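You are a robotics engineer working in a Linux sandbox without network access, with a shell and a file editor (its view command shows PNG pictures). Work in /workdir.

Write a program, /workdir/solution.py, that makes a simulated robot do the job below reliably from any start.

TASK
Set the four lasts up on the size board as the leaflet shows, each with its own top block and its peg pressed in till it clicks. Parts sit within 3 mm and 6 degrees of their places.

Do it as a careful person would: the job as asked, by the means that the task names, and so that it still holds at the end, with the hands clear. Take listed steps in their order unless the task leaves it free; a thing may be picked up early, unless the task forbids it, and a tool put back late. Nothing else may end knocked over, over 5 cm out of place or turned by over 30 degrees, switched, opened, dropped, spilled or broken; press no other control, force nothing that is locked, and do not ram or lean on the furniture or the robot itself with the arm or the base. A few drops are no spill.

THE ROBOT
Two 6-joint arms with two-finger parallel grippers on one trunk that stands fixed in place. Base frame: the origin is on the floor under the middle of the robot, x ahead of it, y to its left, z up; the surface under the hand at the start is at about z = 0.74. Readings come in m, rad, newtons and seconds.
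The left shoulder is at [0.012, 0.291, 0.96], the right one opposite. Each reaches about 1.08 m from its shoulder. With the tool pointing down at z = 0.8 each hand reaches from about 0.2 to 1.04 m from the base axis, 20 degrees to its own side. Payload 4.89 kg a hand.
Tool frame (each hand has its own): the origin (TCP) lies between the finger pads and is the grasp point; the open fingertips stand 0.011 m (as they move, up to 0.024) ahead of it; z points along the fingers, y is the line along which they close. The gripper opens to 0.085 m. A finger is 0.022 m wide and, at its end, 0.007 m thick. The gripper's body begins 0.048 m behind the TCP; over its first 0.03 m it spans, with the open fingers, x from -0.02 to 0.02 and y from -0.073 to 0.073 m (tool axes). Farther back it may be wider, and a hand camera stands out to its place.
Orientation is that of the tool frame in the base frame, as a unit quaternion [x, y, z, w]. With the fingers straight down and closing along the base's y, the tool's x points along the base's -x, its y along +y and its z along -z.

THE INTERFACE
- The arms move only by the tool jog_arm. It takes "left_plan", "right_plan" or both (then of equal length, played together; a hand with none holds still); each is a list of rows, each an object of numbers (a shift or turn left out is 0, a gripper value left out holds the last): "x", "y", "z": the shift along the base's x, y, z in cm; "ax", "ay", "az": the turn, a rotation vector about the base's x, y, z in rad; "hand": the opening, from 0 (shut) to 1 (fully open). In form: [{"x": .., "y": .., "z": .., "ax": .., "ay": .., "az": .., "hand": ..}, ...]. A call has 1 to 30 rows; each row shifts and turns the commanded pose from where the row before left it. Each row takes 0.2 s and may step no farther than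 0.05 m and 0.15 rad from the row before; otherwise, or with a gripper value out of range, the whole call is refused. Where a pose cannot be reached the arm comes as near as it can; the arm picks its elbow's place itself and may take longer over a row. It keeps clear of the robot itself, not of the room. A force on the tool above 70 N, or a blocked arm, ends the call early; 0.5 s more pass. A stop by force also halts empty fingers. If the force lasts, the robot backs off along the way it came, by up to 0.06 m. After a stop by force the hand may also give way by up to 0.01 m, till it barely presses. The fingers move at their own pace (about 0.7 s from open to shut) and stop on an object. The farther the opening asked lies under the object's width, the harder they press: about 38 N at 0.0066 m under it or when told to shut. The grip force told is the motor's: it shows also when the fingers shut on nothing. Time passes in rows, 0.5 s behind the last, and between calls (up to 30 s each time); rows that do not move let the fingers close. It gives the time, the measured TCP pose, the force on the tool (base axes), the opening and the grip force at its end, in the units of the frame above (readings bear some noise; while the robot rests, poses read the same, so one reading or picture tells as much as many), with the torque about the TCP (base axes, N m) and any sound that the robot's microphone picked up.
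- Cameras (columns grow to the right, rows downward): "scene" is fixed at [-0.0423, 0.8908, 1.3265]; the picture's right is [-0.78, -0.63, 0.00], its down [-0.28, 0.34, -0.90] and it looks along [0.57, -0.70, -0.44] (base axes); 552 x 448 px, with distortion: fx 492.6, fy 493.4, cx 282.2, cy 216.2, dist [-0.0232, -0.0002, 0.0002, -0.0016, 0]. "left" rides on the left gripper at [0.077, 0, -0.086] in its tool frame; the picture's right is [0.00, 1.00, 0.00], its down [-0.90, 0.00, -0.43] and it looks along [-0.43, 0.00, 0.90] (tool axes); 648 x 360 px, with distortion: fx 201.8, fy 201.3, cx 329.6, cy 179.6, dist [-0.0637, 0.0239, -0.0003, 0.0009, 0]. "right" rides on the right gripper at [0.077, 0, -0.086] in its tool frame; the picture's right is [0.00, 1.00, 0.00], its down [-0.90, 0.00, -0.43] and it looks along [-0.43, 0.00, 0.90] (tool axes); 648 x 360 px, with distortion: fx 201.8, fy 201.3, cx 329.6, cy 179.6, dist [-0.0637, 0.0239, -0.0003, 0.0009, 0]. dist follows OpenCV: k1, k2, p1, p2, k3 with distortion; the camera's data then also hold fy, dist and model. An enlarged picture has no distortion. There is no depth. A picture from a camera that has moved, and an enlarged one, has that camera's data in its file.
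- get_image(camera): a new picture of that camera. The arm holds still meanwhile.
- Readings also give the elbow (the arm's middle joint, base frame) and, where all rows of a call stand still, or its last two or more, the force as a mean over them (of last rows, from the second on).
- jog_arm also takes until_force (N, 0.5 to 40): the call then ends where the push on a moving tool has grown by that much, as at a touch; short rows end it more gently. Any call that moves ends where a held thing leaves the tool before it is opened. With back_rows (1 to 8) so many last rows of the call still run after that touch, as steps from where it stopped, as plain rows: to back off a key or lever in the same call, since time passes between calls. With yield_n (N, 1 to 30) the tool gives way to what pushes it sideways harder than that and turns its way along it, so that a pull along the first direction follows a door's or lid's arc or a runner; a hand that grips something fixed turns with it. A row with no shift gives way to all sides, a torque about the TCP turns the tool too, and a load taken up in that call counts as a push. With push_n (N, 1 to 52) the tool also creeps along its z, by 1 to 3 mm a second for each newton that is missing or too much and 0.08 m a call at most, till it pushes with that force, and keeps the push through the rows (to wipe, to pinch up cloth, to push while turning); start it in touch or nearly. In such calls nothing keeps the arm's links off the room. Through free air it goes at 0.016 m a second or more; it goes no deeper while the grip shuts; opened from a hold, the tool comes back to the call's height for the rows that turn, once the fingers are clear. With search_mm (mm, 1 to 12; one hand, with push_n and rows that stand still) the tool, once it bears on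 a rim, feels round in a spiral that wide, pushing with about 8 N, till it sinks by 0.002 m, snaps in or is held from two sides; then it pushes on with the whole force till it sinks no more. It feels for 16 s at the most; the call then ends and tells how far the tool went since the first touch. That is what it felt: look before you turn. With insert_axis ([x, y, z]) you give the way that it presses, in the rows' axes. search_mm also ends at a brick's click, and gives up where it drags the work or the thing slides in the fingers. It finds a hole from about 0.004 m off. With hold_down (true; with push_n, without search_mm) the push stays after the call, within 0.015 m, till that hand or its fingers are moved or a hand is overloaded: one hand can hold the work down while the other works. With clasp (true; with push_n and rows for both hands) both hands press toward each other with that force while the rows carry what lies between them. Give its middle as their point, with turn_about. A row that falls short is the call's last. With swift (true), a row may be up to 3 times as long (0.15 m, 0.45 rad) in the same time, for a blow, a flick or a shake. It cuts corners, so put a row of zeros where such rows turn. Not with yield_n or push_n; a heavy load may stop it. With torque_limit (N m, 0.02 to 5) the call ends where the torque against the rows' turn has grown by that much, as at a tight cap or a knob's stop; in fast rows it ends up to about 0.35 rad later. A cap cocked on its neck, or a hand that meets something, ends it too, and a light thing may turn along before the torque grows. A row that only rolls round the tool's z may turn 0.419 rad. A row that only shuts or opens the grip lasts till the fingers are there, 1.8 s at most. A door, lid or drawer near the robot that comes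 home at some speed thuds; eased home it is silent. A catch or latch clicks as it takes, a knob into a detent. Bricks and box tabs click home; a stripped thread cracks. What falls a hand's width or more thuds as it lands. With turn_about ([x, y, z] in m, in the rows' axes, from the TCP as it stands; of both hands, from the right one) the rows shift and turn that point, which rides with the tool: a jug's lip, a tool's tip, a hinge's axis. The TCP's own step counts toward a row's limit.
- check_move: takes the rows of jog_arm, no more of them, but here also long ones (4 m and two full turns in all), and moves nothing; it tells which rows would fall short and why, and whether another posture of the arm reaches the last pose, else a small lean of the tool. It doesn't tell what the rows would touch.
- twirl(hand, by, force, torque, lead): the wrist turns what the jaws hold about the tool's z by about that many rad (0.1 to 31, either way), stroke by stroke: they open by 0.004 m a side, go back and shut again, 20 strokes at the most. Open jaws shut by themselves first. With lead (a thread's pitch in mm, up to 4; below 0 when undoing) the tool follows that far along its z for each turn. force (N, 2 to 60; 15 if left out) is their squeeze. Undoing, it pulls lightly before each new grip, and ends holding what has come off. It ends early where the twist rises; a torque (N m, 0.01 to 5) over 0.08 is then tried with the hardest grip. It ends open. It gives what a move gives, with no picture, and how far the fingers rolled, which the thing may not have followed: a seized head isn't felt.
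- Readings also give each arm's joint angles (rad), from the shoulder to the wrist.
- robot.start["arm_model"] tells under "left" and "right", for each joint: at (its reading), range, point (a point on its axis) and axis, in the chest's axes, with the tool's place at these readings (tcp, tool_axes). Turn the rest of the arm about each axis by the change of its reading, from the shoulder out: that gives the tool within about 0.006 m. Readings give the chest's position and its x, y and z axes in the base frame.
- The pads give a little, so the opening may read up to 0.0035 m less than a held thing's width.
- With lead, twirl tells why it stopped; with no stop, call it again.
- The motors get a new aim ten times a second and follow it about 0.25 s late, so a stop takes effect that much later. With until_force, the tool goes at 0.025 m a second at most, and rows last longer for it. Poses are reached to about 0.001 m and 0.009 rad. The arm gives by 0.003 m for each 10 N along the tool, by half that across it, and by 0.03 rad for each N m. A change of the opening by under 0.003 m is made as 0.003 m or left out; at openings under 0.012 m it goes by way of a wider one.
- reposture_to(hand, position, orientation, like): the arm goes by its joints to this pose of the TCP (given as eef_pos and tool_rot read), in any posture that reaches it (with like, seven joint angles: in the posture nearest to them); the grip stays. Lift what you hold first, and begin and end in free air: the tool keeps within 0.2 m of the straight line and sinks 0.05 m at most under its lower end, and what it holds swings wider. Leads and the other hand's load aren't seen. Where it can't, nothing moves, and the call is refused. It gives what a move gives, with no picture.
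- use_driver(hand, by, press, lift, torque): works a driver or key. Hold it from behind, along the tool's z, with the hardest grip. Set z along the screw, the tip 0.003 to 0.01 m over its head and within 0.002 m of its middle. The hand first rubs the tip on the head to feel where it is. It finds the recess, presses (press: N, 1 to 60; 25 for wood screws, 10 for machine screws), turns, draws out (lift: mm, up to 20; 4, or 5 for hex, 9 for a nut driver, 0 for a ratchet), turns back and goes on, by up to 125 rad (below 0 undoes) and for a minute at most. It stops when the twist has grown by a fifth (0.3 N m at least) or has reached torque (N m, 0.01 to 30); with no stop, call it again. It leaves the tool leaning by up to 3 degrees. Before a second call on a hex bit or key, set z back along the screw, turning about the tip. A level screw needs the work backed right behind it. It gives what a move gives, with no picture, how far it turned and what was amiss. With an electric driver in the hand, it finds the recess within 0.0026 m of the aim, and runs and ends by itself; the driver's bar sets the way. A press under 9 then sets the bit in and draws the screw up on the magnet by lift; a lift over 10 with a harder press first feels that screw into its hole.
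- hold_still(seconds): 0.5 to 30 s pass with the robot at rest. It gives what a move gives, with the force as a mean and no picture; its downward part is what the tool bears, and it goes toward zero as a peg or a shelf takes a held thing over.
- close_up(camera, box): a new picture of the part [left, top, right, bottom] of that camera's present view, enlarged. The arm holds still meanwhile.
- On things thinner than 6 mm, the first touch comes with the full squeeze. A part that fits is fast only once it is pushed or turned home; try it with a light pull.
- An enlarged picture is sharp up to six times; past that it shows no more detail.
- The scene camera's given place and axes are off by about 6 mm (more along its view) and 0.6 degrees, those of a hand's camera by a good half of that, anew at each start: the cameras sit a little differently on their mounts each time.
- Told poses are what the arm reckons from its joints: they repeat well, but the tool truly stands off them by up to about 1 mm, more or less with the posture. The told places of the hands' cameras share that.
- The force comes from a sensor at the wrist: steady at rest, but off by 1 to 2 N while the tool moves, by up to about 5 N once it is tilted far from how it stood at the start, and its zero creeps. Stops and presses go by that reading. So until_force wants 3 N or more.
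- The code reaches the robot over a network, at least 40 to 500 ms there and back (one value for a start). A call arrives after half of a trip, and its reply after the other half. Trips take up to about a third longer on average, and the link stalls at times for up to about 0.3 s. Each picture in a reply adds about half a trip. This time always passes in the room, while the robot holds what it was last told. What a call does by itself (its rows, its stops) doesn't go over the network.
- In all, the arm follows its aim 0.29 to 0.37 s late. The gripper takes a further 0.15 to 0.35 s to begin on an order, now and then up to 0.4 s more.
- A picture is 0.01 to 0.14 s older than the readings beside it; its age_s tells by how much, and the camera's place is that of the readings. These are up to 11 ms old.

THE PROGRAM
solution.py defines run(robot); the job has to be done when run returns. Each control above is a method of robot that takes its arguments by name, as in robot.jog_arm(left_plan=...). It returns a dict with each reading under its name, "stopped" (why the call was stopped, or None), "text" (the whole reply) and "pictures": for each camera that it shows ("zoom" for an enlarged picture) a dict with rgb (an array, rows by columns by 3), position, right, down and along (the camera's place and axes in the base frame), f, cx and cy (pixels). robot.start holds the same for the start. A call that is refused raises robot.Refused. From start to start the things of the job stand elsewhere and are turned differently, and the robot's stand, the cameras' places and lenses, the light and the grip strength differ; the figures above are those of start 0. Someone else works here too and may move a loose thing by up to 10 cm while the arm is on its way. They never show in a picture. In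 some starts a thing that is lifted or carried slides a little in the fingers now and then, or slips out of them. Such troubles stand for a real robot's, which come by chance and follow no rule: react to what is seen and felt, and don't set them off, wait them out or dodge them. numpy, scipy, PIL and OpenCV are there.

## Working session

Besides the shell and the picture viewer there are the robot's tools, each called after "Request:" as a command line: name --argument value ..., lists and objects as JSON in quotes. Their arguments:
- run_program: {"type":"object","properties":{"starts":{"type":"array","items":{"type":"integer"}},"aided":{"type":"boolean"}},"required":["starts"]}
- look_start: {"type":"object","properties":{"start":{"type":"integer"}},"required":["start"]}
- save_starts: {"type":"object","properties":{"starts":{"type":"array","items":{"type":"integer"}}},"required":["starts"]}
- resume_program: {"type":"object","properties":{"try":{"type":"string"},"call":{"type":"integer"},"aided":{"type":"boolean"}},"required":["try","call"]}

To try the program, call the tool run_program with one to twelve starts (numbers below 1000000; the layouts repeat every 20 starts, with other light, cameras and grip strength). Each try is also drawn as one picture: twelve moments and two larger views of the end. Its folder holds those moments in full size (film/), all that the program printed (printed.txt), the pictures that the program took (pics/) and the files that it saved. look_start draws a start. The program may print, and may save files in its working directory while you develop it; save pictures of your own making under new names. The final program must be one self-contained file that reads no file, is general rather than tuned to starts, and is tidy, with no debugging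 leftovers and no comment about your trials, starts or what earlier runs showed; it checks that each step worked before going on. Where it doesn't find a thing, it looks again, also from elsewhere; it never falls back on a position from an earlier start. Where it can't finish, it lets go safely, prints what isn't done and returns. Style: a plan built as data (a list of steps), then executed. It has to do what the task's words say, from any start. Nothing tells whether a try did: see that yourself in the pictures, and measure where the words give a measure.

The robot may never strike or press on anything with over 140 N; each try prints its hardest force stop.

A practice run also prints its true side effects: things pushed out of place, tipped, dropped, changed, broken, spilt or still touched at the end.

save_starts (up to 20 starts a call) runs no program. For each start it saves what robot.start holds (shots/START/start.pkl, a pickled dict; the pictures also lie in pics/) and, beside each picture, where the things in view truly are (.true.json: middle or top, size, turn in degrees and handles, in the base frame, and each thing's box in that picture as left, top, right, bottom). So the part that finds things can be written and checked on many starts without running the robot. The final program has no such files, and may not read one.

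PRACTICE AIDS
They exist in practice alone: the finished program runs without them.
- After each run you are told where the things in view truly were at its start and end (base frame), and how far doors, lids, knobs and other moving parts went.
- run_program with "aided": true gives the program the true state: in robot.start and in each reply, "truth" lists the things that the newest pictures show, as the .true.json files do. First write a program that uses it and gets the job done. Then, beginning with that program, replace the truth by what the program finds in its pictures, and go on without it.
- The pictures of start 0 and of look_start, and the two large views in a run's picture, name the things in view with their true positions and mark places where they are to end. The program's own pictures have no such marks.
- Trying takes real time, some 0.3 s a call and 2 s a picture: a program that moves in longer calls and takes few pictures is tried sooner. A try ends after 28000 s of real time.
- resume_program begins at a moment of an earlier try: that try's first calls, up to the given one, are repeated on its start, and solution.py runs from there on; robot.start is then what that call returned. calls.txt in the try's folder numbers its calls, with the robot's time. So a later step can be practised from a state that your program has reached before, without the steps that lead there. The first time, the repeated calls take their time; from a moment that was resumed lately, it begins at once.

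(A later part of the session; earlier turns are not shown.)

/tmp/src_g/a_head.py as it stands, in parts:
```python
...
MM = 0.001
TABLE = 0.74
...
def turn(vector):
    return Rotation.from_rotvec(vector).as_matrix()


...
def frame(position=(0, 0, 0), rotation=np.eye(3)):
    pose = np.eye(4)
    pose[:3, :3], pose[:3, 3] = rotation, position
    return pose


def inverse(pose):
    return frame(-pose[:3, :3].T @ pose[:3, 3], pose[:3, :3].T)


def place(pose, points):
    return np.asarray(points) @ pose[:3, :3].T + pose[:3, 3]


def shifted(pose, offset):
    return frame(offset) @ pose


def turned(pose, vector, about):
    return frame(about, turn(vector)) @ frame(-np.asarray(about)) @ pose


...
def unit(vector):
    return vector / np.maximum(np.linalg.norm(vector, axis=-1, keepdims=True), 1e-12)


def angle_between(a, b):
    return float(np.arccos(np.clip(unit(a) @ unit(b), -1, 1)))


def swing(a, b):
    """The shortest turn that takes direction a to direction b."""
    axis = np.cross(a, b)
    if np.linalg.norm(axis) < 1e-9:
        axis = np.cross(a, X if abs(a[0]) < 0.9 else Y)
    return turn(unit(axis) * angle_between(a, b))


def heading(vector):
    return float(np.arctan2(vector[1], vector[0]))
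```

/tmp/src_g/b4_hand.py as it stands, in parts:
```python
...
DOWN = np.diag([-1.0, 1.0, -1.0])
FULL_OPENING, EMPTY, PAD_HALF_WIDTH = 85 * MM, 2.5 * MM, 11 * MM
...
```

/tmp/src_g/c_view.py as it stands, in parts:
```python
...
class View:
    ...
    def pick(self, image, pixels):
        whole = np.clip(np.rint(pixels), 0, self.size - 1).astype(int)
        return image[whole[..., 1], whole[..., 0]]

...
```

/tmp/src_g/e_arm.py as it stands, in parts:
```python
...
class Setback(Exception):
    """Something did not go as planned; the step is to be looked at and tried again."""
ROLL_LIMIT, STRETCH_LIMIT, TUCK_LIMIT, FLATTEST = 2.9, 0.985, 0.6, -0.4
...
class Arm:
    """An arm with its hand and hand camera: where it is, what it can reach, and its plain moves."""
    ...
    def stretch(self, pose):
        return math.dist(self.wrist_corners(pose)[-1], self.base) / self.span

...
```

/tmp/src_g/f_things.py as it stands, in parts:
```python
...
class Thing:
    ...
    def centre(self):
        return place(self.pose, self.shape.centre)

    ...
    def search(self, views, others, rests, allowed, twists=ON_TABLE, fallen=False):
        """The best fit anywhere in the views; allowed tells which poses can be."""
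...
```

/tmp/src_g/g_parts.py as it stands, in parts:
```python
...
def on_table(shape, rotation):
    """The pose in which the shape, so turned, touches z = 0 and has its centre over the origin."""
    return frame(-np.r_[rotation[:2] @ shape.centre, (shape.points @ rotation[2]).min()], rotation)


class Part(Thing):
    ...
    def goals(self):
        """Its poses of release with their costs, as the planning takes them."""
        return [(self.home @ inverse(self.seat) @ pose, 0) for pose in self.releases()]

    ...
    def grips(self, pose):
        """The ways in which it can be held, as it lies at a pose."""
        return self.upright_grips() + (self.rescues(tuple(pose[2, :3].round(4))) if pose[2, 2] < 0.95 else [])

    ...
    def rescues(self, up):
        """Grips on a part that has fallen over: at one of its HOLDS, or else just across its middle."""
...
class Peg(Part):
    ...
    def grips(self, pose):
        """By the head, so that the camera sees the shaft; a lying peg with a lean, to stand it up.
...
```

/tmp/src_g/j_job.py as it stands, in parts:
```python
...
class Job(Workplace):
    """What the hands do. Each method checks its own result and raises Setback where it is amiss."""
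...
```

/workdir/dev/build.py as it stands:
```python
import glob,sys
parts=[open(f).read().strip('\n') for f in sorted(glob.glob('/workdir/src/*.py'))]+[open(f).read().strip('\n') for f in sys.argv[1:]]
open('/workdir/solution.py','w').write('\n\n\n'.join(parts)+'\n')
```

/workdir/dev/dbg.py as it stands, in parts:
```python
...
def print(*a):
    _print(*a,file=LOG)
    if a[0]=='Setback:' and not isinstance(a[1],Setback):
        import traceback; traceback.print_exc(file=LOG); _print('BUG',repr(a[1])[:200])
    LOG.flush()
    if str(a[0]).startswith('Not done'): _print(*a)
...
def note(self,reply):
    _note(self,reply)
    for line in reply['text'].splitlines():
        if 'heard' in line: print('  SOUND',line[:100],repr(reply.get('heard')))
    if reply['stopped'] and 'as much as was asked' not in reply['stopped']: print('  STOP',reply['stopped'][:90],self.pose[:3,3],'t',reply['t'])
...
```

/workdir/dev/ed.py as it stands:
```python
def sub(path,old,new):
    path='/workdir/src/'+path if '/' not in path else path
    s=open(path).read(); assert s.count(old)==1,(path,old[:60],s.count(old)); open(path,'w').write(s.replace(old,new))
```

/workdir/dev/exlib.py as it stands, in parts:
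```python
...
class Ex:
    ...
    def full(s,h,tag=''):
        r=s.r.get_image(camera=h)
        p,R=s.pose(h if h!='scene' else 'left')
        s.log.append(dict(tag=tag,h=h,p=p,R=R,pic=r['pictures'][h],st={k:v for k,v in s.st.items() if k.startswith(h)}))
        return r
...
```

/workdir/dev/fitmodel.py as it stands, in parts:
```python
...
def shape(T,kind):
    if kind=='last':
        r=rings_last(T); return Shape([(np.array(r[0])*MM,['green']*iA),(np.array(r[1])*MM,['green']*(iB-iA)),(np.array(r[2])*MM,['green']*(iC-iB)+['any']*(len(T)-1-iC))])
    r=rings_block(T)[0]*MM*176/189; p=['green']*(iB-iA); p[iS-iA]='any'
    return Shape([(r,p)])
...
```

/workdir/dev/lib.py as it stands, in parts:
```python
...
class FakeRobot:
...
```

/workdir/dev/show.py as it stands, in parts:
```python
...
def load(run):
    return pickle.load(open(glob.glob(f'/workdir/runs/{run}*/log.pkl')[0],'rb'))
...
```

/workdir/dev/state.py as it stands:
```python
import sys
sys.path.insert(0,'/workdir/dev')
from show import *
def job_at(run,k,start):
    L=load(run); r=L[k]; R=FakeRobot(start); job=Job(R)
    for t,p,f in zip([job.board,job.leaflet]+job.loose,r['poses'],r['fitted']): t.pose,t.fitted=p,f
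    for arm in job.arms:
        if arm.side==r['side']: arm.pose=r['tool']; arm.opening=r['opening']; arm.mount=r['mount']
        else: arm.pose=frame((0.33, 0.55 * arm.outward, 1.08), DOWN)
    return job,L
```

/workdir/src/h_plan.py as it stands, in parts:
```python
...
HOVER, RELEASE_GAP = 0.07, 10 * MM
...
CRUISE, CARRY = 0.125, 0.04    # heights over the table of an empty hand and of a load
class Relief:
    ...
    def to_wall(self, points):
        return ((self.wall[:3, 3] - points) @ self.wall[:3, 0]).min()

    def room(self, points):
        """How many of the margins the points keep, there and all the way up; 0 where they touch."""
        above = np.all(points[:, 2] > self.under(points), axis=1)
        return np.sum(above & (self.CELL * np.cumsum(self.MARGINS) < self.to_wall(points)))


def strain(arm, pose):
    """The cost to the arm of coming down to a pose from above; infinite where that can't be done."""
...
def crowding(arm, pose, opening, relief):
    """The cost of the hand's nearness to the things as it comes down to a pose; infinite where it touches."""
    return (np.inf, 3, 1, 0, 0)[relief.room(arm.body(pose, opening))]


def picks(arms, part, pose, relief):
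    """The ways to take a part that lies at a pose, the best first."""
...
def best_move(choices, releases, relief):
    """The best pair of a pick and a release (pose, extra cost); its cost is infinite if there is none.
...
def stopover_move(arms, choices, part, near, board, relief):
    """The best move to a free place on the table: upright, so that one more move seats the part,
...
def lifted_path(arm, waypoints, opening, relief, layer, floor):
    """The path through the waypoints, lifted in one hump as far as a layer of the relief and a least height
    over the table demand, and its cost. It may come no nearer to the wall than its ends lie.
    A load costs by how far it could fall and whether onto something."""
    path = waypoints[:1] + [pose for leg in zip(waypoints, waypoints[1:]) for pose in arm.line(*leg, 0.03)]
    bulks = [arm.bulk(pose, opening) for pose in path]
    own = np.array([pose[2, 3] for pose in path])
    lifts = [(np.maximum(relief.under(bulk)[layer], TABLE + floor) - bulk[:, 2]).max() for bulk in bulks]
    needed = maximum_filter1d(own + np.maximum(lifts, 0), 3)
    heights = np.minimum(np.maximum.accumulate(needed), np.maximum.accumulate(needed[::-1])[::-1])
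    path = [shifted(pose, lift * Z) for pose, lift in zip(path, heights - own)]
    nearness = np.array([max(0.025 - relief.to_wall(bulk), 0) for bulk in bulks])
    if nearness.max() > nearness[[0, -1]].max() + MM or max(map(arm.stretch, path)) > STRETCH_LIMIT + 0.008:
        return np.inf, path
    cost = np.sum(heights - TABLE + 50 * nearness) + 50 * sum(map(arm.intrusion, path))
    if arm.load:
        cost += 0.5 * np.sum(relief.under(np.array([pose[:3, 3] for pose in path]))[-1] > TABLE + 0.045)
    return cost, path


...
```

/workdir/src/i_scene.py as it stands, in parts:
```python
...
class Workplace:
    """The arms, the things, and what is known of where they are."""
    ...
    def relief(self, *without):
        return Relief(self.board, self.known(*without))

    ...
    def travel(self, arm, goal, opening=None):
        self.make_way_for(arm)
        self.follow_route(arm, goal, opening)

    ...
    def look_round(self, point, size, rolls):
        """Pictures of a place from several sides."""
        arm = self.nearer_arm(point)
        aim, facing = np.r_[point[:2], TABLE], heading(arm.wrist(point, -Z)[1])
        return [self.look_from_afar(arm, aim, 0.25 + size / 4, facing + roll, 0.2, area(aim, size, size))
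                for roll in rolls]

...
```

```bash
cd /workdir && python3 - <<'E'
import sys
sys.path.insert(0,'dev')
from ed import sub
sub('src/h_plan.py','''    over the table demand, and its cost. It may come no nearer to the wall than its ends lie.
    A load costs by how far it could fall and whether onto something."""
''','''    over the table demand, and its cost. It keeps off the wall, as far as its ends do.
    A load costs by how far it could fall and whether onto something."""
''')
sub('src/h_plan.py','''    nearness = np.array([max(0.025 - relief.to_wall(bulk), 0) for bulk in bulks])
    if nearness.max() > nearness[[0, -1]].max() + MM or max(map(arm.stretch, path)) > STRETCH_LIMIT + 0.008:
        return np.inf, path
    cost = np.sum(heights - TABLE + 50 * nearness) + 50 * sum(map(arm.intrusion, path))
''','''    gaps = np.array([relief.to_wall(bulk) for bulk in bulks])
    if gaps.min() < min(gaps[0], gaps[-1], 0.013) - MM or max(map(arm.stretch, path)) > STRETCH_LIMIT + 0.008:
        return np.inf, path
    cost = np.sum(heights - TABLE + 50 * np.maximum(0.025 - gaps, 0)) + 50 * sum(map(arm.intrusion, path))
''')
E
python3 dev/build.py dev/dbg.py; cat dev/falltest.py; cat dev/lib.py | head -40
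```

```text
import sys; sys.path.insert(0,'/workdir/dev'); sys.path.insert(0,'/tmp')
from state import *
cache=pickle.load(open('/workdir/dev/poses.pkl','rb'))
def settle(part,pose):
    P=part.shape.points-part.shape.centre; d=-pose[2,:3]
    for step in np.r_[np.full(200,0.02),np.full(100,0.003)]:
        q=P[np.argmax(P@d)]; d=unit(d-step*unit(q-(q@d)*d))
    rest=max(part.rests+part.falls,key=lambda r:-r[2,:3]@d)
    R=swing(pose[:3,:3]@rest[2,:3],Z)@pose[:3,:3]
    return shifted(on_table(part.shape,R),np.r_[place(pose,part.shape.centre)[:2],TABLE])
def plan_for(job,part):
    rel=job.relief(part); ch=picks(job.arms,part,part.pose,rel)
    m=d=best_move(ch,part.goals(),rel)
    if d.cost>5: m=min(d,stopover_move(job.arms,ch,part,part.centre,job.board,rel),key=cost_of)
    if not m.pick: return None,'NONE(%d)'%len(ch)
    g=m.pick.grip
    return (m if m is not d else None),'[%s %.0f %s%.0f %d/%d%s]'%(m.pick.arm.side[0],m.cost,'XYZ'[np.argmax(abs(g.held[:3,1]))] if abs(g.held[:3,1]).max()>0.98 else '?',g.width*1000,*np.degrees([angle_between((part.pose@g.onto)[:3,2],-Z),angle_between((m.release@g.held)[:3,2],-Z)]),' D' if m is d else ' z%.1f'%m.release[2,2])
for seed in range(int(sys.argv[1]),int(sys.argv[2])):
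    rng=np.random.default_rng(seed); n=20+seed%20; job=Job(FakeRobot(n))
    for t,p in zip([job.board,job.leaflet]+job.holders+job.parts,cache[n]): t.pose=p
    k=rng.integers(8); part=job.parts[k]
    for p in job.parts[:k]: p.pose=p.home
    a,b=part.centre,place(part.home,part.shape.centre); rel=job.relief(part); c=rng.integers(len(part.falls))
    while True:
        u=rng.random(); spot=(a*u+b*(1-u)+rng.normal(size=3)*0.03)*(1,1,0)+TABLE*Z
        part.pose=frame(spot,turn(rng.random()*6.3*Z))@on_table(part.shape,part.falls[c][:3,:3])
        if rel.room(part.points+MM*Z): break
    t=time.time(); out=[]
    for _ in range(5):
        m,s=plan_for(job,part); out.append(s)
        if not m: break
        part.pose=settle(part,m.release)
    print(seed,part.name.replace('top ',''),c,spot[:2].round(2),*out,'%.0fs'%(time.time()-t),flush=True)
import glob,sys,pickle,time
sys.path.insert(0,'/workdir/dev')
from mont import mont
for _f in sorted(glob.glob('/workdir/src/*.py')): exec(compile(open(_f).read(),_f,'exec'))
np.set_printoptions(suppress=True,linewidth=200,precision=4)
def draw(view,items,gain=None,im=None):
    if im is None:
        im=view.rgb; im=np.clip(im*(gain or 110/np.median(im.max(2))*0.9),0,255).astype(np.uint8)
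    for shape,pose in items:
        e=match_edges(view,shape,pose,1.5*MM)
        for p in view.outline(shape,pose,max(3*e.pixel,shape.radius/28))[1]: cv2.circle(im,(int(p[0]*8),int(p[1]*8)),6,(255,0,255),-1,cv2.LINE_AA,3)
        for p,q in zip(view.project(e.points),e.misses):
            cv2.circle(im,(int(p[0]*8),int(p[1]*8)),8,(255,0,255) if np.isnan(q) else (255,255,0) if abs(q)<max(0.7*MM,1.2*e.pixel) else (255,0,0),-1,cv2.LINE_AA,3)
    return im
import json
def start_views(s,cams=('left','right')):
    d=pickle.load(open(f'/workdir/shots/{s}/start.pkl','rb')); out=[]
    for h in cams:
        p=dict(d['pictures'][h]); K=np.array([[p['f'],0,p['cx']],[0,p['fy'],p['cy']],[0,0,1]]); K2=np.array([[p['f']*.96,0,p['cx']],[0,p['f']*.96,p['cy']],[0,0,1]])
        p['rgb']=cv2.undistort(p['rgb'],K,np.array(p['dist']),None,K2); p['f']*=.96
        v=View(p)
        if h!='scene': v.tool=frame(d[h+'_eef_pos'],Rotation.from_quat(d[h+'_tool_rot']).as_matrix()); v.fingers=finger_boxes(0.085)
        out.append(v)
    return out
def truth(s):
    T={}
    for c in ['scene','left','right']:
        for t in json.load(open(f'/workdir/shots/{s%20}/pics/000_{c}.true.json'))['things']: T[tname(t)]=t
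    return T
def tname(t):
    n=t['name']
    if 'peg' in n: return {60:'red',63:'yellow',66:'blue',69:'white'}[round(t['size'][2]*1000)]+' peg'
    if 'leaflet' in n: return 'leaflet'
    return n.split('-')[0]+(' last' if 'toed' in n else ' block')
class FakeRobot:
    def __init__(s,n): s.start=pickle.load(open(f'/workdir/shots/{n%20}/start.pkl','rb'))
def load_survey(path):
    L=pickle.load(open(path,'rb')); out={}
    for h in HANDS:
        R=[l for l in L if l['side']==h]; bal=colour_balance(View(R[0]['pic']))
```

```bash
cd /workdir && cat > dev/movetest.py <<'E'
import sys; sys.path.insert(0,'/workdir/dev')
from state import *
cache=pickle.load(open('/workdir/dev/poses.pkl','rb'))
def settle(part,pose):
    P=part.shape.points-part.shape.centre; d=-pose[2,:3]
    for step in np.r_[np.full(200,0.02),np.full(100,0.003)]:
        q=P[np.argmax(P@d)]; d=unit(d-step*unit(q-(q@d)*d))
    rest=max(part.rests[:1]+part.falls,key=lambda r:-r[2,:3]@d)
    R=swing(pose[:3,:3]@rest[2,:3],Z)@pose[:3,:3]
    return shifted(on_table(part.shape,R),np.r_[place(pose,part.shape.centre)[:2],TABLE])
def go(self,*w,**k): self.pose=w[-1]
def open_to(self,o): self.opening=o
Arm.go=go; Arm.open_to=open_to; Arm.picture=lambda s,p:None
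LAY=[]
_lp=lifted_path
def lifted_path(arm,w,o,rel,layer,floor):
    LAY[-1]=layer; return _lp(arm,w,o,rel,layer,floor)
_br=best_route
def best_route(*a): LAY.append(3); return _br(*a)
for seed in range(int(sys.argv[1]),int(sys.argv[2])):
    rng=np.random.default_rng(seed); n=20+seed%20; job=Job(FakeRobot(n))
    for t,p in zip([job.board,job.leaflet]+job.holders+job.parts,cache[n]): t.pose=p
    for arm in job.arms: arm.pose=frame((0.33, 0.55 * arm.outward, 1.08), DOWN); arm.opening=FULL_OPENING
    far=np.array([np.hypot(p.centre[0],abs(p.centre[1])-0.29) for p in job.parts]); w=np.exp(12*far)*[p.pose[2,2]<0.5 or not isinstance(p,Peg) for p in job.parts]
    k=rng.choice(12,p=w/w.sum()) if seed%3 else rng.integers(8); part=job.parts[k]
    for p in job.parts[:k]: p.pose=p.home; p.fitted=True
    a,p0=part.centre,part.pose; rel=job.relief(part)
    for _ in range(500):
        d=turn(rng.random()*6.3*Z)@X*rng.uniform(0.06,0.1)
        part.pose=shifted(turned(p0,rng.uniform(-.6,.6)*Z,a),d)
        if rel.room(part.points+MM*Z)>=2: break
    else: continue
    t=time.time(); out=[]; del LAY[:]; spot=part.centre; bad=False
    try:
        pose=part.pose; part.pose=None
        job.look_round(a,0.4,(-0.9,0.9)); job.look_round(spot,2*part.shape.radius+0.12,(-0.9,0.9)); part.pose=pose
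        for it in range(5):
            rel=job.relief(part); ch=picks(job.arms,part,part.pose,rel)
            m=d=best_move(ch,part.goals(),rel)
            if d.cost>3.5+(b:=1.5*(1+it)):
                s=stopover_move(job.arms,ch,part,part.centre,job.board,rel); m=s if s.cost+b<d.cost else d
            if not m.pick: raise Setback('NONE(%d)'%len(ch))
            arm,g=m.pick.arm,m.pick.grip
            out.append('[%s %.0f w%.0f %d/%d%s]'%(arm.side[0],m.cost,g.width*1000,*np.degrees([angle_between((part.pose@g.onto)[:3,2],-Z),angle_between((m.release@g.held)[:3,2],-Z)]),' D' if m is d else ''))
            job.travel(arm,shifted(part.pose@g.onto,HOVER*Z),m.pick.opening)
            arm.pose=shifted(part.pose@g.onto,CARRY*Z); arm.load=part; arm.hold=inverse(g.held); arm.opening=g.width
            if m is d:
                job.travel(arm,shifted(m.release@g.held,part.STATIONS[0][2]*Z)); bad=m.cost>14; break
            job.travel(arm,shifted(m.release@g.held,0.04*Z)); arm.load=None; arm.opening+=RELEASE_GAP
            arm.pose=shifted(m.release@g.held,0.06*Z); pose=settle(part,m.release); part.pose=None
            job.look_round(place(pose,part.shape.centre),0.4,(-0.9,0.9)); part.pose=pose
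        else: bad=True
    except Setback as e: out.append('FAIL '+str(e)); bad=True
    if bad or min(LAY)<2: print(seed,part.name.replace('top ',''),spot[:2].round(2),*out,''.join(map(str,LAY)),'%.0fs'%(time.time()-t),flush=True)
print('done')
E
(timeout 550 python3 dev/movetest.py 0 150 > /tmp/m0.txt 2>&1 &) ; timeout 550 python3 dev/movetest.py 150 300 > /tmp/m1.txt 2>&1; sleep 5; cat /tmp/m0.txt /tmp/m1.txt | cut -c1-200
```

```text
Traceback (most recent call last):
  File "/workdir/dev/movetest.py", line 54, in <module>
    if bad or min(LAY)<2: print(seed,part.name.replace('top ',''),spot[:2].round(2),*out,''.join(map(str,LAY)),'%.0fs'%(time.time()-t),flush=True)
              ~~~^^^^^
ValueError: min() iterable argument is empty
Traceback (most recent call last):
  File "/workdir/dev/movetest.py", line 54, in <module>
    if bad or min(LAY)<2: print(seed,part.name.replace('top ',''),spot[:2].round(2),*out,''.join(map(str,LAY)),'%.0fs'%(time.time()-t),flush=True)
              ~~~^^^^^
ValueError: min() iterable argument is empty
```

```bash
cd /workdir && python3 - <<'E'
import sys
sys.path.insert(0,'dev')
from ed import sub
sub('dev/movetest.py','''for seed in range(int(sys.argv[1])''','''_lp.__globals__.update(lifted_path=lifted_path,best_route=best_route)
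for seed in range(int(sys.argv[1])''')
E
(timeout 550 python3 dev/movetest.py 0 150 > /tmp/m0.txt 2>&1 &) ; timeout 550 python3 dev/movetest.py 150 300 > /tmp/m1.txt 2>&1; sleep 5; cat /tmp/m0.txt /tmp/m1.txt | cut -c1-200
```

```text
7 red block [0.96 0.25] FAIL NONE(0) 3333 1s
130 yellow block [ 1.06 -0.12] FAIL NONE(0) 3333 1s
170 yellow block [ 1.09 -0.18] FAIL NONE(0) 3333 1s
227 red block [0.93 0.24] FAIL NONE(0) 3333 1s
done
```

```bash
cd /workdir && cat /tmp/m0.txt | tail -2; cat > /tmp/q.py <<'E'
import sys
sys.argv=['x','0','0']
exec(open('/workdir/dev/movetest.py').read())
def setup(seed):
    rng=np.random.default_rng(seed); n=20+seed%20; job=Job(FakeRobot(n))
    for t,p in zip([job.board,job.leaflet]+job.holders+job.parts,cache[n]): t.pose=p
    for arm in job.arms: arm.pose=frame((0.33, 0.55 * arm.outward, 1.08), DOWN); arm.opening=FULL_OPENING
    far=np.array([np.hypot(p.centre[0],abs(p.centre[1])-0.29) for p in job.parts]); w=np.exp(12*far)*[p.pose[2,2]<0.5 or not isinstance(p,Peg) for p in job.parts]
    k=rng.choice(12,p=w/w.sum()) if seed%3 else rng.integers(8); part=job.parts[k]
    for p in job.parts[:k]: p.pose=p.home; p.fitted=True
    a,p0=part.centre,part.pose; rel=job.relief(part)
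    for _ in range(500):
        d=turn(rng.random()*6.3*Z)@X*rng.uniform(0.06,0.1)
        part.pose=shifted(turned(p0,rng.uniform(-.6,.6)*Z,a),d)
        if rel.room(part.points+MM*Z)>=2: break
    return job,part,a
for seed in (7,130,170,227):
    job,part,a=setup(seed); rel=job.relief(part)
    print(seed,a,part.centre,'yaw',np.degrees(heading(part.pose[:3,0])).round(),'wall',rel.wall[0,3],'leaf',job.leaflet.pose[:2,3])
    for arm in job.arms:
        G=part.grips(part.pose)
        print(' ',arm.side,len(G),'reach',sum(strain(arm,part.pose@g.onto)<np.inf for g in G),'room',sum(crowding(arm,part.pose@g.onto,g.width+0.007,rel)<np.inf for g in G),'min stretch',min(arm.stretch(part.pose@g.onto) for g in G))
        G=part.rescues((0,0,1))
        print('    rescues',len(G),sum(strain(arm,part.pose@g.onto)+crowding(arm,part.pose@g.onto,g.width+0.007,rel)<np.inf for g in G))
for n in range(20,40):
    P=cache[n]; print(n,P[0][:2,3].round(2),max((round(p[0,3],2),round(p[1,3],2),i) for i,p in enumerate(P[4:])))
E
python3 /tmp/q.py; grep -h -B1 -A2 "is not where it was" runs/0[3-5]*/dbg.txt | grep -c "not where"
```

```text
130 yellow block [ 1.06 -0.12] FAIL NONE(0) 3333 1s
done
done
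7 [0.8894 0.3005 0.7534] [0.9629 0.2468 0.7534] yaw -106.0 wall 0.994049425737509 leaf [ 0.7514 -0.007 ]
  left 172 reach 32 room 0 min stretch 0.8508047552054169
    rescues 108 0
  right 172 reach 0 room 0 min stretch 1.077819000341697
    rescues 108 0
130 [ 1.0004 -0.1582  0.7546] [ 1.0641 -0.1241  0.7546] yaw 81.0 wall 1.144342813623549 leaf [0.8997 0.1253]
  left 172 reach 0 room 9 min stretch 1.1370056460983817
    rescues 120 0
  right 172 reach 0 room 34 min stretch 1.027541850440079
    rescues 120 0
170 [ 1.0004 -0.1582  0.7546] [ 1.092  -0.1811  0.7546] yaw 120.0 wall 1.144342813623549 leaf [0.8997 0.1253]
  left 172 reach 0 room 0 min stretch 1.153239716809022
    rescues 120 0
  right 172 reach 0 room 3 min stretch 1.0300098898287493
    rescues 120 0
227 [0.8894 0.3005 0.7534] [0.9347 0.2422 0.7534] yaw -117.0 wall 0.994049425737509 leaf [ 0.7514 -0.007 ]
  left 172 reach 48 room 0 min stretch 0.8208906470391787
    rescues 108 0
  right 172 reach 0 room 0 min stretch 1.028802401796835
    rescues 108 0
20 [0.51 0.04] (np.float64(0.86), np.float64(-0.41), 1)
21 [ 0.46 -0.06] (np.float64(0.86), np.float64(0.33), 11)
22 [0.46 0.04] (np.float64(0.88), np.float64(0.38), 7)
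23 [0.46 0.09] (np.float64(0.8), np.float64(-0.27), 3)
24 [0.46 0.09] (np.float64(0.78), np.float64(-0.2), 10)
25 [0.46 0.04] (np.float64(0.75), np.float64(0.35), 5)
26 [ 0.51 -0.01] (np.float64(0.88), np.float64(0.32), 5)
27 [ 0.46 -0.01] (np.float64(0.89), np.float64(0.29), 7)
28 [ 0.56 -0.01] (np.float64(0.93), np.float64(-0.44), 6)
29 [0.61 0.04] (np.float64(0.96), np.float64(-0.2), 4)
30 [0.61 0.09] (np.float64(1.0), np.float64(-0.15), 6)
31 [0.56 0.09] (np.float64(0.89), np.float64(0.51), 5)
32 [0.46 0.04] (np.float64(0.9), np.float64(0.3), 5)
33 [0.56 0.09] (np.float64(0.96), np.float64(-0.23), 6)
34 [ 0.46 -0.01] (np.float64(0.84), np.float64(-0.27), 4)
35 [0.56 0.04] (np.float64(0.85), np.float64(0.31), 11)
36 [ 0.51 -0.01] (np.float64(0.91), np.float64(-0.4), 6)
37 [ 0.46 -0.01] (np.float64(0.84), np.float64(0.26), 5)
38 [0.46 0.04] (np.float64(0.84), np.float64(-0.29), 4)
39 [ 0.51 -0.06] (np.float64(0.9), np.float64(-0.34), 4)
11
```

```bash
cd /workdir && for f in runs/*/dbg.txt; do python3 - "$f" <<'E'
import sys,re
L=open(sys.argv[1]).read().splitlines()
for i,l in enumerate(L):
    if 'is not where it was' in l:
        a=[x for x in L[max(0,i-4):i] if x.startswith('==')]
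        b=[x for x in L[i:i+8] if 'find' in x and 'True' in x]
        if a and b: print(sys.argv[1].split('/')[1],re.sub(r'cost.*?\[','[',a[-1])[3:].split(' t ')[0],'->',re.search(r'\(\[.*?\]',b[0]).group(0))
E
done | sort -t_ -k2 | cut -c1-120; ls runs | wc -l
```

```text
028_start103 red top block left [0.78 0.41 0.75] -> ([0.698, 0.387, 0.753]
033_start107 blue last right [ 0.35 -0.25  0.76] -> ([0.436, -0.254, 0.76]
028_start108 white last left [0.91 0.37 0.76] -> ([1.003, 0.391, 0.762]
033_start112 blue last right [ 0.5  -0.2   0.76] -> ([0.44, -0.198, 0.76]
032_start114 white last left [0.53 0.35 0.76] -> ([0.439, 0.34, 0.762]
033_start120 blue top block left [0.67 0.58 0.76] -> ([0.574, 0.578, 0.756]
034_start124 yellow last left [0.49 0.33 0.76] -> ([0.565, 0.378, 0.759]
051_start127 red top block left [0.89 0.3  0.75] -> ([0.925, 0.243, 0.753]
047_start134 blue last right [ 0.42 -0.25  0.76] -> ([0.509, -0.283, 0.76]
045_start205 white peg right [ 0.67 -0.15  0.75] -> ([0.674, -0.146, 0.762]
045_start205 white peg right [ 0.68 -0.14  0.76] -> ([0.575, -0.101, 0.827]
045_start205 white peg right [ 0.68 -0.14  0.76] -> ([0.677, -0.145, 0.762]
015_start44 white top block right [ 0.59 -0.04  0.8 ] -> ([0.586, -0.041, 0.798]
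015_start44 white top block right [ 0.59 -0.04  0.8 ] -> ([0.586, -0.042, 0.799]
015_start44 white top block right [ 0.59 -0.04  0.8 ] -> ([0.586, -0.042, 0.799]
016_start44 yellow last left [0.49 0.33 0.76] -> ([0.542, 0.347, 0.759]
018_start45 yellow last left [0.52 0.33 0.76] -> ([0.475, 0.282, 0.759]
017_start50 blue last right [ 0.87 -0.24  0.76] -> ([0.912, -0.18, 0.76]
018_start53 blue top block right [ 0.61 -0.21  0.76] -> ([0.691, -0.202, 0.756]
018_start54 blue last right [ 0.52 -0.27  0.76] -> ([0.61, -0.252, 0.76]
017_start55 blue last right [ 0.72 -0.2   0.76] -> ([0.809, -0.199, 0.76]
019_start60 yellow top block right [ 0.75 -0.31  0.76] -> ([0.84, -0.252, 0.755]
046_start62 white last left [0.55 0.39 0.76] -> ([0.6, 0.407, 0.762]
024_start62 white last left [0.55 0.39 0.76] -> ([0.601, 0.371, 0.762]
023_start62 white top block left [ 0.46 -0.31  0.76] -> ([0.43, -0.397, 0.757]
024_start62 yellow top block left [0.53 0.11 0.79] -> ([0.559, 0.042, 0.791]
023_start62 yellow top block left [0.56 0.16 0.79] -> ([0.61, 0.089, 0.792]
023_start62 yellow top block left [0.57 0.17 0.79] -> ([0.61, 0.085, 0.808]
023_start62 yellow top block left [0.6  0.09 0.8 ] -> ([0.56, 0.173, 0.799]
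023_start62 yellow top block left [0.6  0.09 0.83] -> ([0.612, 0.075, 0.806]
021_start63 blue last left [0.36 0.02 0.76] -> ([0.34, 0.078, 0.76]
019_start64 yellow last right [0.31 0.29 0.76] -> ([0.306, 0.194, 0.759]
021_start70 blue top block left [0.78 0.03 0.79] -> ([0.57, 0.03, 0.758]
021_start70 blue top block right [ 0.99 -0.16  0.76] -> ([0.997, -0.161, 0.758]
021_start70 blue top block right [ 1.   -0.16  0.76] -> ([0.78, 0.028, 0.788]
021_start72 blue last right [ 0.5  -0.2   0.76] -> ([0.402, -0.235, 0.76]
023_start78 white last left [0.47 0.45 0.76] -> ([0.417, 0.436, 0.762]
025_start83 blue last right [ 0.5  -0.22  0.76] -> ([0.511, -0.161, 0.76]
025_start84 white last left [0.68 0.45 0.76] -> ([0.738, 0.421, 0.762]
025_start86 yellow peg right [ 0.61 -0.36  0.75] -> ([0.591, -0.435, 0.748]
027_start87 yellow last left [0.47 0.23 0.76] -> ([0.519, 0.234, 0.759]
027_start88 blue top block left [0.84 0.2  0.76] -> ([0.823, 0.282, 0.756]
025_start88 yellow last left [0.69 0.25 0.76] -> ([0.699, 0.325, 0.759]
027_start89 blue top block left [0.91 0.49 0.76] -> ([0.91, 0.562, 0.756]
025_start89 yellow last left [0.75 0.29 0.76] -> ([0.804, 0.358, 0.759]
026_start90 white last left [0.51 0.34 0.76] -> ([0.506, 0.284, 0.762]
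026_start94 blue last right [ 0.52 -0.27  0.76] -> ([0.424, -0.247, 0.76]
027_start95 blue last right [ 0.72 -0.2   0.76] -> ([0.809, -0.242, 0.76]
175
```

Request:
run_program --starts '[127,108,140,141]' --aided true

```text
start 127: the program ran to its end; ended at 973 s after 420 calls; force stops 0; side effects: none; picture: runs/052_start127/film.png
truly, at the start (base frame, m): red-toed last middle [0.647, -0.305, 0.77], turned 4.0 degrees; red-striped top block middle [0.889, 0.298, 0.758], turned -85.0 degrees; yellow-toed last middle [0.479, 0.232, 0.773], turned 5.0 degrees; yellow-striped top block middle [0.719, -0.385, 0.759], turned -11.0 degrees; blue-toed last middle [0.465, -0.258, 0.775], turned -4.0 degrees; blue-striped top block middle [0.802, 0.438, 0.761], turned -106.0 degrees; white-toed last middle [0.592, 0.337, 0.778], turned -8.0 degrees; white-striped top block middle [0.807, -0.303, 0.762], turned -161.0 degrees; locking peg middle [0.806, 0.278, 0.746], turned 64.0 degrees; locking peg middle [0.545, -0.392, 0.746], turned -58.0 degrees; locking peg middle [0.589, -0.443, 0.778], turned -90.0 degrees; locking peg middle [0.645, 0.423, 0.78], turned -90.0 degrees; last leaflet middle [0.844, -0.008, 0.873], turned -90.0 degrees
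truly, at the end (base frame, m): red-toed last middle [0.575, 0.122, 0.78], turned 1.0 degrees; red-striped top block middle [0.57, 0.123, 0.792], turned 1.0 degrees; yellow-toed last middle [0.582, 0.037, 0.783], turned 0.0 degrees; yellow-striped top block middle [0.577, 0.038, 0.796], turned 0.0 degrees; blue-toed last middle [0.588, -0.051, 0.785], turned 1.0 degrees; blue-striped top block middle [0.582, -0.05, 0.8], turned 1.0 degrees; white-toed last middle [0.594, -0.141, 0.788], turned 1.0 degrees; white-striped top block middle [0.588, -0.139, 0.803], turned 1.0 degrees; locking peg middle [0.556, 0.123, 0.795], turned 39.0 degrees; locking peg middle [0.562, 0.039, 0.799], turned -106.0 degrees; locking peg middle [0.566, -0.049, 0.802], turned 9.0 degrees; locking peg middle [0.571, -0.139, 0.806], turned 124.0 degrees

start 108: the program ran to its end; ended at 694 s after 349 calls; force stops 0; side effects: none; picture: runs/052_start108/film.png
truly, at the start (base frame, m): red-toed last middle [0.685, -0.354, 0.77], turned 159.0 degrees; red-striped top block middle [0.829, 0.033, 0.758], turned -43.0 degrees; yellow-toed last middle [0.697, 0.251, 0.773], turned -6.0 degrees; yellow-striped top block middle [0.937, -0.435, 0.759], turned -158.0 degrees; blue-toed last middle [0.683, -0.246, 0.775], turned 0.0 degrees; blue-striped top block middle [0.837, 0.197, 0.761], turned -96.0 degrees; white-toed last middle [0.905, 0.361, 0.778], turned -102.0 degrees; white-striped top block middle [0.919, -0.296, 0.762], turned 141.0 degrees; locking peg middle [0.565, 0.398, 0.746], turned 13.0 degrees; locking peg middle [0.855, -0.417, 0.746], turned -9.0 degrees; locking peg middle [0.689, -0.443, 0.778], turned -90.0 degrees; locking peg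 middle [0.745, 0.423, 0.78], turned -90.0 degrees
truly, at the end (base frame, m): red-toed last middle [0.675, 0.122, 0.78], turned 0.0 degrees; red-striped top block middle [0.67, 0.123, 0.792], turned 0.0 degrees; yellow-toed last middle [0.681, 0.037, 0.783], turned 1.0 degrees; yellow-striped top block middle [0.675, 0.038, 0.796], turned 1.0 degrees; blue-toed last middle [0.688, -0.052, 0.785], turned 1.0 degrees; blue-striped top block middle [0.681, -0.05, 0.8], turned 1.0 degrees; white-toed last middle [0.695, -0.141, 0.788], turned 0.0 degrees; white-striped top block middle [0.688, -0.14, 0.803], turned 1.0 degrees; locking peg middle [0.656, 0.124, 0.795], turned -161.0 degrees; locking peg middle [0.661, 0.039, 0.799], turned -121.0 degrees; locking peg middle [0.666, -0.05, 0.802], turned -141.0 degrees; locking peg middle [0.671, -0.139, 0.806], turned -123.0 degrees

start 140: the program ran to its end; ended at 888 s after 428 calls; force stops 0; side effects: none; picture: runs/052_start140/film.png
truly, at the start (base frame, m): red-toed last middle [0.497, -0.225, 0.77], turned -43.0 degrees; red-striped top block middle [0.782, 0.526, 0.758], turned 90.0 degrees; yellow-toed last middle [0.701, 0.301, 0.773], turned -17.0 degrees; yellow-striped top block middle [0.744, -0.307, 0.759], turned 172.0 degrees; blue-toed last middle [0.859, -0.414, 0.775], turned 65.0 degrees; blue-striped top block middle [0.669, 0.579, 0.761], turned -155.0 degrees; white-toed last middle [0.481, 0.445, 0.778], turned -14.0 degrees; white-striped top block middle [0.703, -0.201, 0.762], turned 105.0 degrees; locking peg middle [0.754, 0.441, 0.746], turned -85.0 degrees; locking peg middle [0.543, -0.376, 0.746], turned 119.0 degrees; locking peg middle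 [0.639, -0.393, 0.778], turned -90.0 degrees; locking peg middle [0.695, 0.473, 0.78], turned -90.0 degrees; last leaflet middle [0.925, 0.026, 0.873], turned -92.0 degrees
truly, at the end (base frame, m): red-toed last middle [0.625, 0.172, 0.78], turned 0.0 degrees; red-striped top block middle [0.619, 0.172, 0.792], turned 0.0 degrees; yellow-toed last middle [0.631, 0.086, 0.783], turned 0.0 degrees; yellow-striped top block middle [0.625, 0.088, 0.796], turned -1.0 degrees; blue-toed last middle [0.637, -0.001, 0.785], turned 0.0 degrees; blue-striped top block middle [0.631, 0.001, 0.8], turned 0.0 degrees; white-toed last middle [0.645, -0.092, 0.788], turned 0.0 degrees; white-striped top block middle [0.638, -0.09, 0.803], turned 0.0 degrees; locking peg middle [0.606, 0.174, 0.795], turned -160.0 degrees; locking peg middle [0.61, 0.088, 0.798], turned -67.0 degrees; locking peg middle [0.615, 0.001, 0.802], turned -168.0 degrees; locking peg middle [0.621, -0.09, 0.806], turned -75.0 degrees

start 141: the program ran to its end; ended at 793 s after 374 calls; force stops 0; side effects: none; picture: runs/052_start141/film.png
truly, at the start (base frame, m): red-toed last middle [0.353, -0.42, 0.77], turned -116.0 degrees; red-striped top block middle [0.436, 0.447, 0.758], turned 10.0 degrees; yellow-toed last middle [0.617, 0.174, 0.773], turned 16.0 degrees; yellow-striped top block middle [0.825, -0.468, 0.759], turned 116.0 degrees; blue-toed last middle [0.523, -0.296, 0.775], turned -5.0 degrees; blue-striped top block middle [0.745, 0.418, 0.761], turned 58.0 degrees; white-toed last middle [0.404, 0.238, 0.778], turned -148.0 degrees; white-striped top block middle [0.724, -0.403, 0.762], turned -156.0 degrees; locking peg middle [0.844,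 0.326, 0.746], turned -96.0 degrees; locking peg middle [0.621, -0.399, 0.746], turned -48.0 degrees; locking peg middle [0.589, -0.493, 0.778], turned -90.0 degrees; locking peg middle [0.645, 0.373, 0.78], turned -90.0 degrees; last leaflet middle [0.837, -0.071, 0.873], turned -87.0 degrees
truly, at the end (base frame, m): red-toed last middle [0.575, 0.072, 0.78], turned 0.0 degrees; red-striped top block middle [0.569, 0.073, 0.792], turned 0.0 degrees; yellow-toed last middle [0.581, -0.013, 0.783], turned 0.0 degrees; yellow-striped top block middle [0.575, -0.012, 0.796], turned 0.0 degrees; blue-toed last middle [0.588, -0.102, 0.785], turned 1.0 degrees; blue-striped top block middle [0.582, -0.101, 0.8], turned 1.0 degrees; white-toed last middle [0.595, -0.191, 0.788], turned 0.0 degrees; white-striped top block middle [0.588, -0.189, 0.803], turned 0.0 degrees; locking peg middle [0.556, 0.074, 0.795], turned -160.0 degrees; locking peg middle [0.56, -0.011, 0.799], turned -173.0 degrees; locking peg middle [0.566, -0.1, 0.802], turned 8.0 degrees; locking peg middle [0.571, -0.189, 0.806], turned 166.0 degrees
```

```bash
cd /workdir && for s in 127 108 140 141; do echo "-- $s"; grep -n "Setback\|STOP\|BUG" runs/052_start$s/dbg.txt | cut -c1-160; done; grep -A6 "== red top" runs/052_start127/dbg.txt | cut -c1-160 | head -50
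```

```text
-- 127
37:  STOP stopped in row 5 (right hand): the held thing left the tool; the commanded pose is now the [0.56 0.12 0.82] t 266.6
38:Setback: the right hand did not get where it was sent (stopped in row 5 (right hand): the held thing left the tool; the commanded pose is now the measured on
58:  STOP stopped in row 12 (right hand): the held thing left the tool; the commanded pose is now th [ 0.67 -0.25  0.87] t 377.7
59:Setback: the right hand did not get where it was sent (stopped in row 12 (right hand): the held thing left the tool; the commanded pose is now the measured o
94:  STOP stopped in row 4 (left hand): the held thing left the tool; the commanded pose is now the  [0.89 0.3  0.81] t 577.7
95:Setback: the left hand did not get where it was sent (stopped in row 4 (left hand): the held thing left the tool; the commanded pose is now the measured one)
-- 108
-- 140
59:Setback: the blue top block has shifted too far in the fingers
96:  STOP stopped in row 26 (left hand): the held thing left the tool; the commanded pose is now the [ 0.45 -0.09  0.92] t 528.1
97:Setback: the left hand did not get where it was sent (stopped in row 26 (left hand): the held thing left the tool; the commanded pose is now the measured one
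142:  STOP stopped in row 15 (right hand): the held thing left the tool; the commanded pose is now th [ 0.51 -0.18  0.85] t 695.2
143:Setback: the right hand did not get where it was sent (stopped in row 15 (right hand): the held thing left the tool; the commanded pose is now the measured 
-- 141
== red top block left cost 1.9 tilt 0 cam h w 30 [0.89 0.3  0.75] t 549.3 call 231
  #66 confirm block 0.99 1.00 0.1 -0.4 0 0 0 1.1
  STOP stopped in row 4 (left hand): the held thing left the tool; the commanded pose is now the  [0.89 0.3  0.81] t 577.7
Setback: the left hand did not get where it was sent (stopped in row 4 (left hand): the held thing left the tool; the commanded pose is now the measured one)
  find red top block True [67, 68] ([0.9, 0.281, 0.753], 'up', array([0., 0., 1.]))
  find red top block True [69, 70] ([0.9, 0.281, 0.753], 'up', array([0., 0., 1.]))
== red top block left cost 3.0 tilt 0 cam h w 30 [0.9  0.28 0.75] t 603.3 call 252
  #71 confirm block 0.99 1.00 -0.3 -0.6 0 0 0 -0.3
  #72 hold 0.98/0.98 0.3 0.6 -0.6 0.4 0.3 -0.5 open 32.5 
  #73 hold 0.67/0.72 0.2 0 -0.2 0.2 0.2 -0.1 open 32.5 
  #73 take_aim last 0.85 0.18 -0.3 0.1 0 0 0 -0.1
  #74 hold 0.67/0.75 0 0 -0.1 0 0 0.1 open 32.5 
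  #74 take_aim last 0.89 0.24 -0.1 0.2 0 0 0 0.1
```

View /workdir/runs/052_start127/film.png

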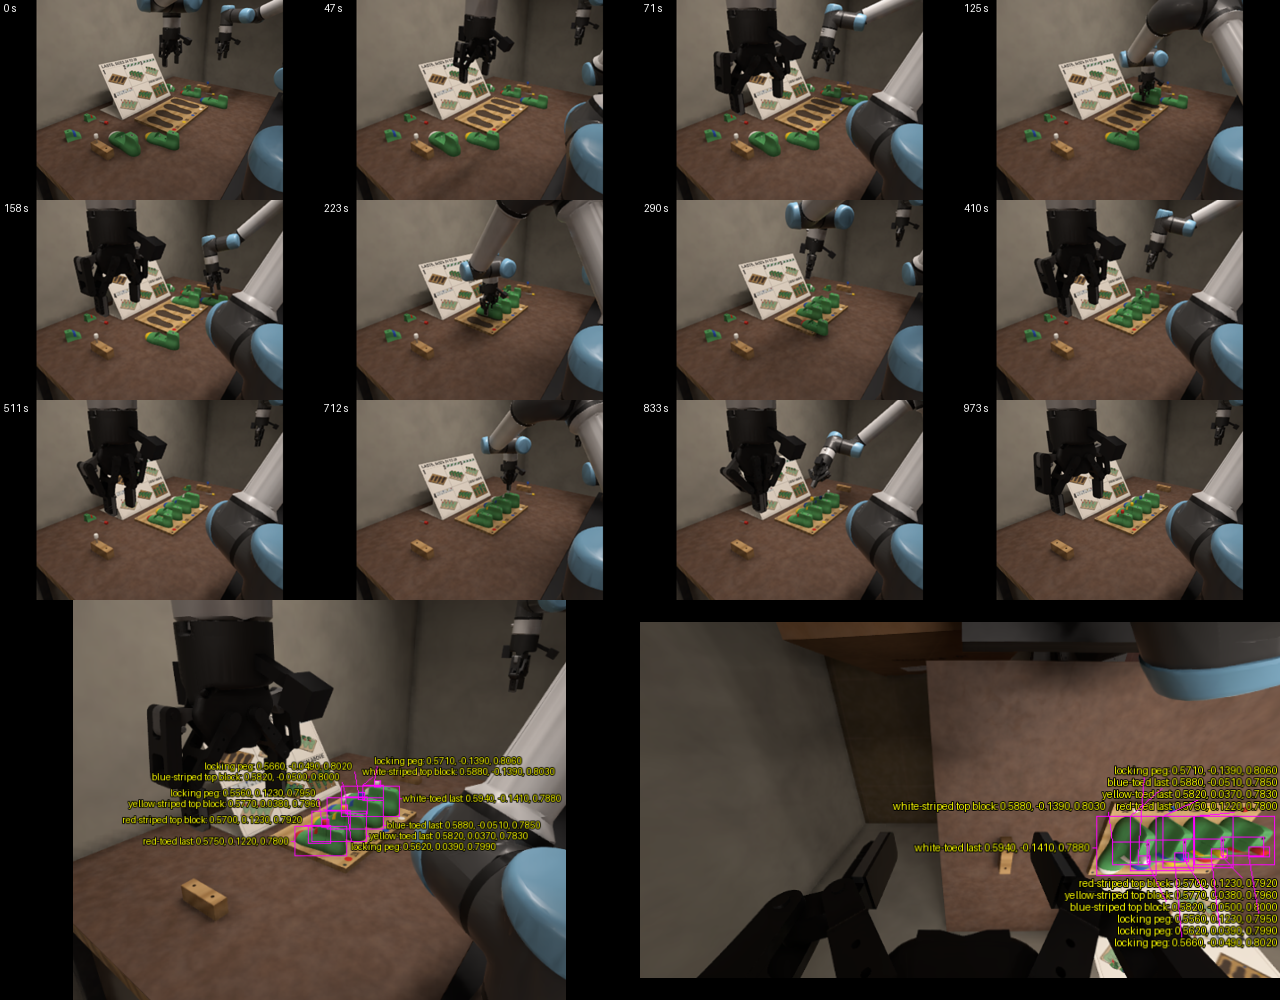

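```bash
cd /workdir && sed -n '220,226p' runs/051_start127/calls.txt | cut -c1-200; ls shots | tr '\n' ' '; cat > dev/res.py <<'E'
import pickle
RES=('051_start127',62,127)
_wi2=Workplace.__init__
def wi2(self,robot):
    run_,k,start=RES
    L=pickle.load(open(f'/workdir/runs/{run_}/log.pkl','rb')); S=pickle.load(open(f'/workdir/shots/{start}/start.pkl','rb'))
    class R0: pass
    R0.start=S; _wi2(self,R0); r=L[k]
    for t,p,f in zip([self.board,self.leaflet]+self.loose,r['poses'],r['fitted']): t.pose,t.fitted=p,f
    for f in r['fits']:
        if f[0]=='find': next(t for t in self.parts if t.name==f[1]).pose=f[2]
    reply=robot.hold_still(seconds=0.5)
    for arm in self.arms:
        arm.robot=robot; arm.note(reply); own=[x for x in L[:k+1] if x['side']==arm.side]
        arm.mount,arm.balance=own[-1]['mount'],own[-1]['balance']
        arm.lens_readings=[inverse(x['tool'])@frame(x['pic']['position'],np.stack([x['pic'][a] for a in('right','down','along')],1)) for x in own[-5:]]
    self.stock_taken=True
Workplace.__init__=wi2
E
python3 dev/build.py dev/dbg.py dev/res.py
```

```text
220 532.9 s jog_arm
221 533.4 s close_up
222 538.7 s jog_arm
223 539.1 s close_up
224 575.6 s jog_arm
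0 1 10 11 12 13 14 15 16 17 18 19 2 3 4 5 6 7 8 9 
```

Request:
save_starts --starts '[127]'

```text
shots/127: start.pkl, pics/000_scene.true.json, pics/000_right.true.json, pics/000_left.true.json
```

Request:
resume_program --try "051_start127" --call 223 --aided true

```text
start 127: the program ran to its end; ended at 905 s after 168 calls; force stops 0; side effects: none; picture: runs/054_start127/film.png
truly, at the start (base frame, m): red-toed last middle [0.647, -0.305, 0.77], turned 4.0 degrees; red-striped top block middle [0.889, 0.298, 0.758], turned -85.0 degrees; yellow-toed last middle [0.479, 0.232, 0.773], turned 5.0 degrees; yellow-striped top block middle [0.719, -0.385, 0.759], turned -11.0 degrees; blue-toed last middle [0.465, -0.258, 0.775], turned -4.0 degrees; blue-striped top block middle [0.802, 0.438, 0.761], turned -106.0 degrees; white-toed last middle [0.592, 0.337, 0.778], turned -8.0 degrees; white-striped top block middle [0.807, -0.303, 0.762], turned -161.0 degrees; locking peg middle [0.806, 0.278, 0.746], turned 64.0 degrees; locking peg middle [0.545, -0.392, 0.746], turned -58.0 degrees; locking peg middle [0.589, -0.443, 0.778], turned -90.0 degrees; locking peg middle [0.645, 0.423, 0.78], turned -90.0 degrees; last leaflet middle [0.844, -0.008, 0.873], turned -90.0 degrees
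truly, at the end (base frame, m): red-toed last middle [0.575, 0.122, 0.78], turned 0.0 degrees; red-striped top block middle [0.57, 0.123, 0.792], turned 0.0 degrees; yellow-toed last middle [0.582, 0.037, 0.783], turned 0.0 degrees; yellow-striped top block middle [0.576, 0.038, 0.796], turned 0.0 degrees; blue-toed last middle [0.588, -0.051, 0.785], turned 1.0 degrees; blue-striped top block middle [0.581, -0.05, 0.8], turned 1.0 degrees; white-toed last middle [0.594, -0.141, 0.788], turned 0.0 degrees; white-striped top block middle [0.588, -0.14, 0.803], turned 0.0 degrees; locking peg middle [0.556, 0.124, 0.795], turned 39.0 degrees; locking peg middle [0.561, 0.039, 0.798], turned -104.0 degrees; locking peg middle [0.566, -0.05, 0.802], turned -20.0 degrees; locking peg middle [0.57, -0.139, 0.806], turned 142.0 degrees
```

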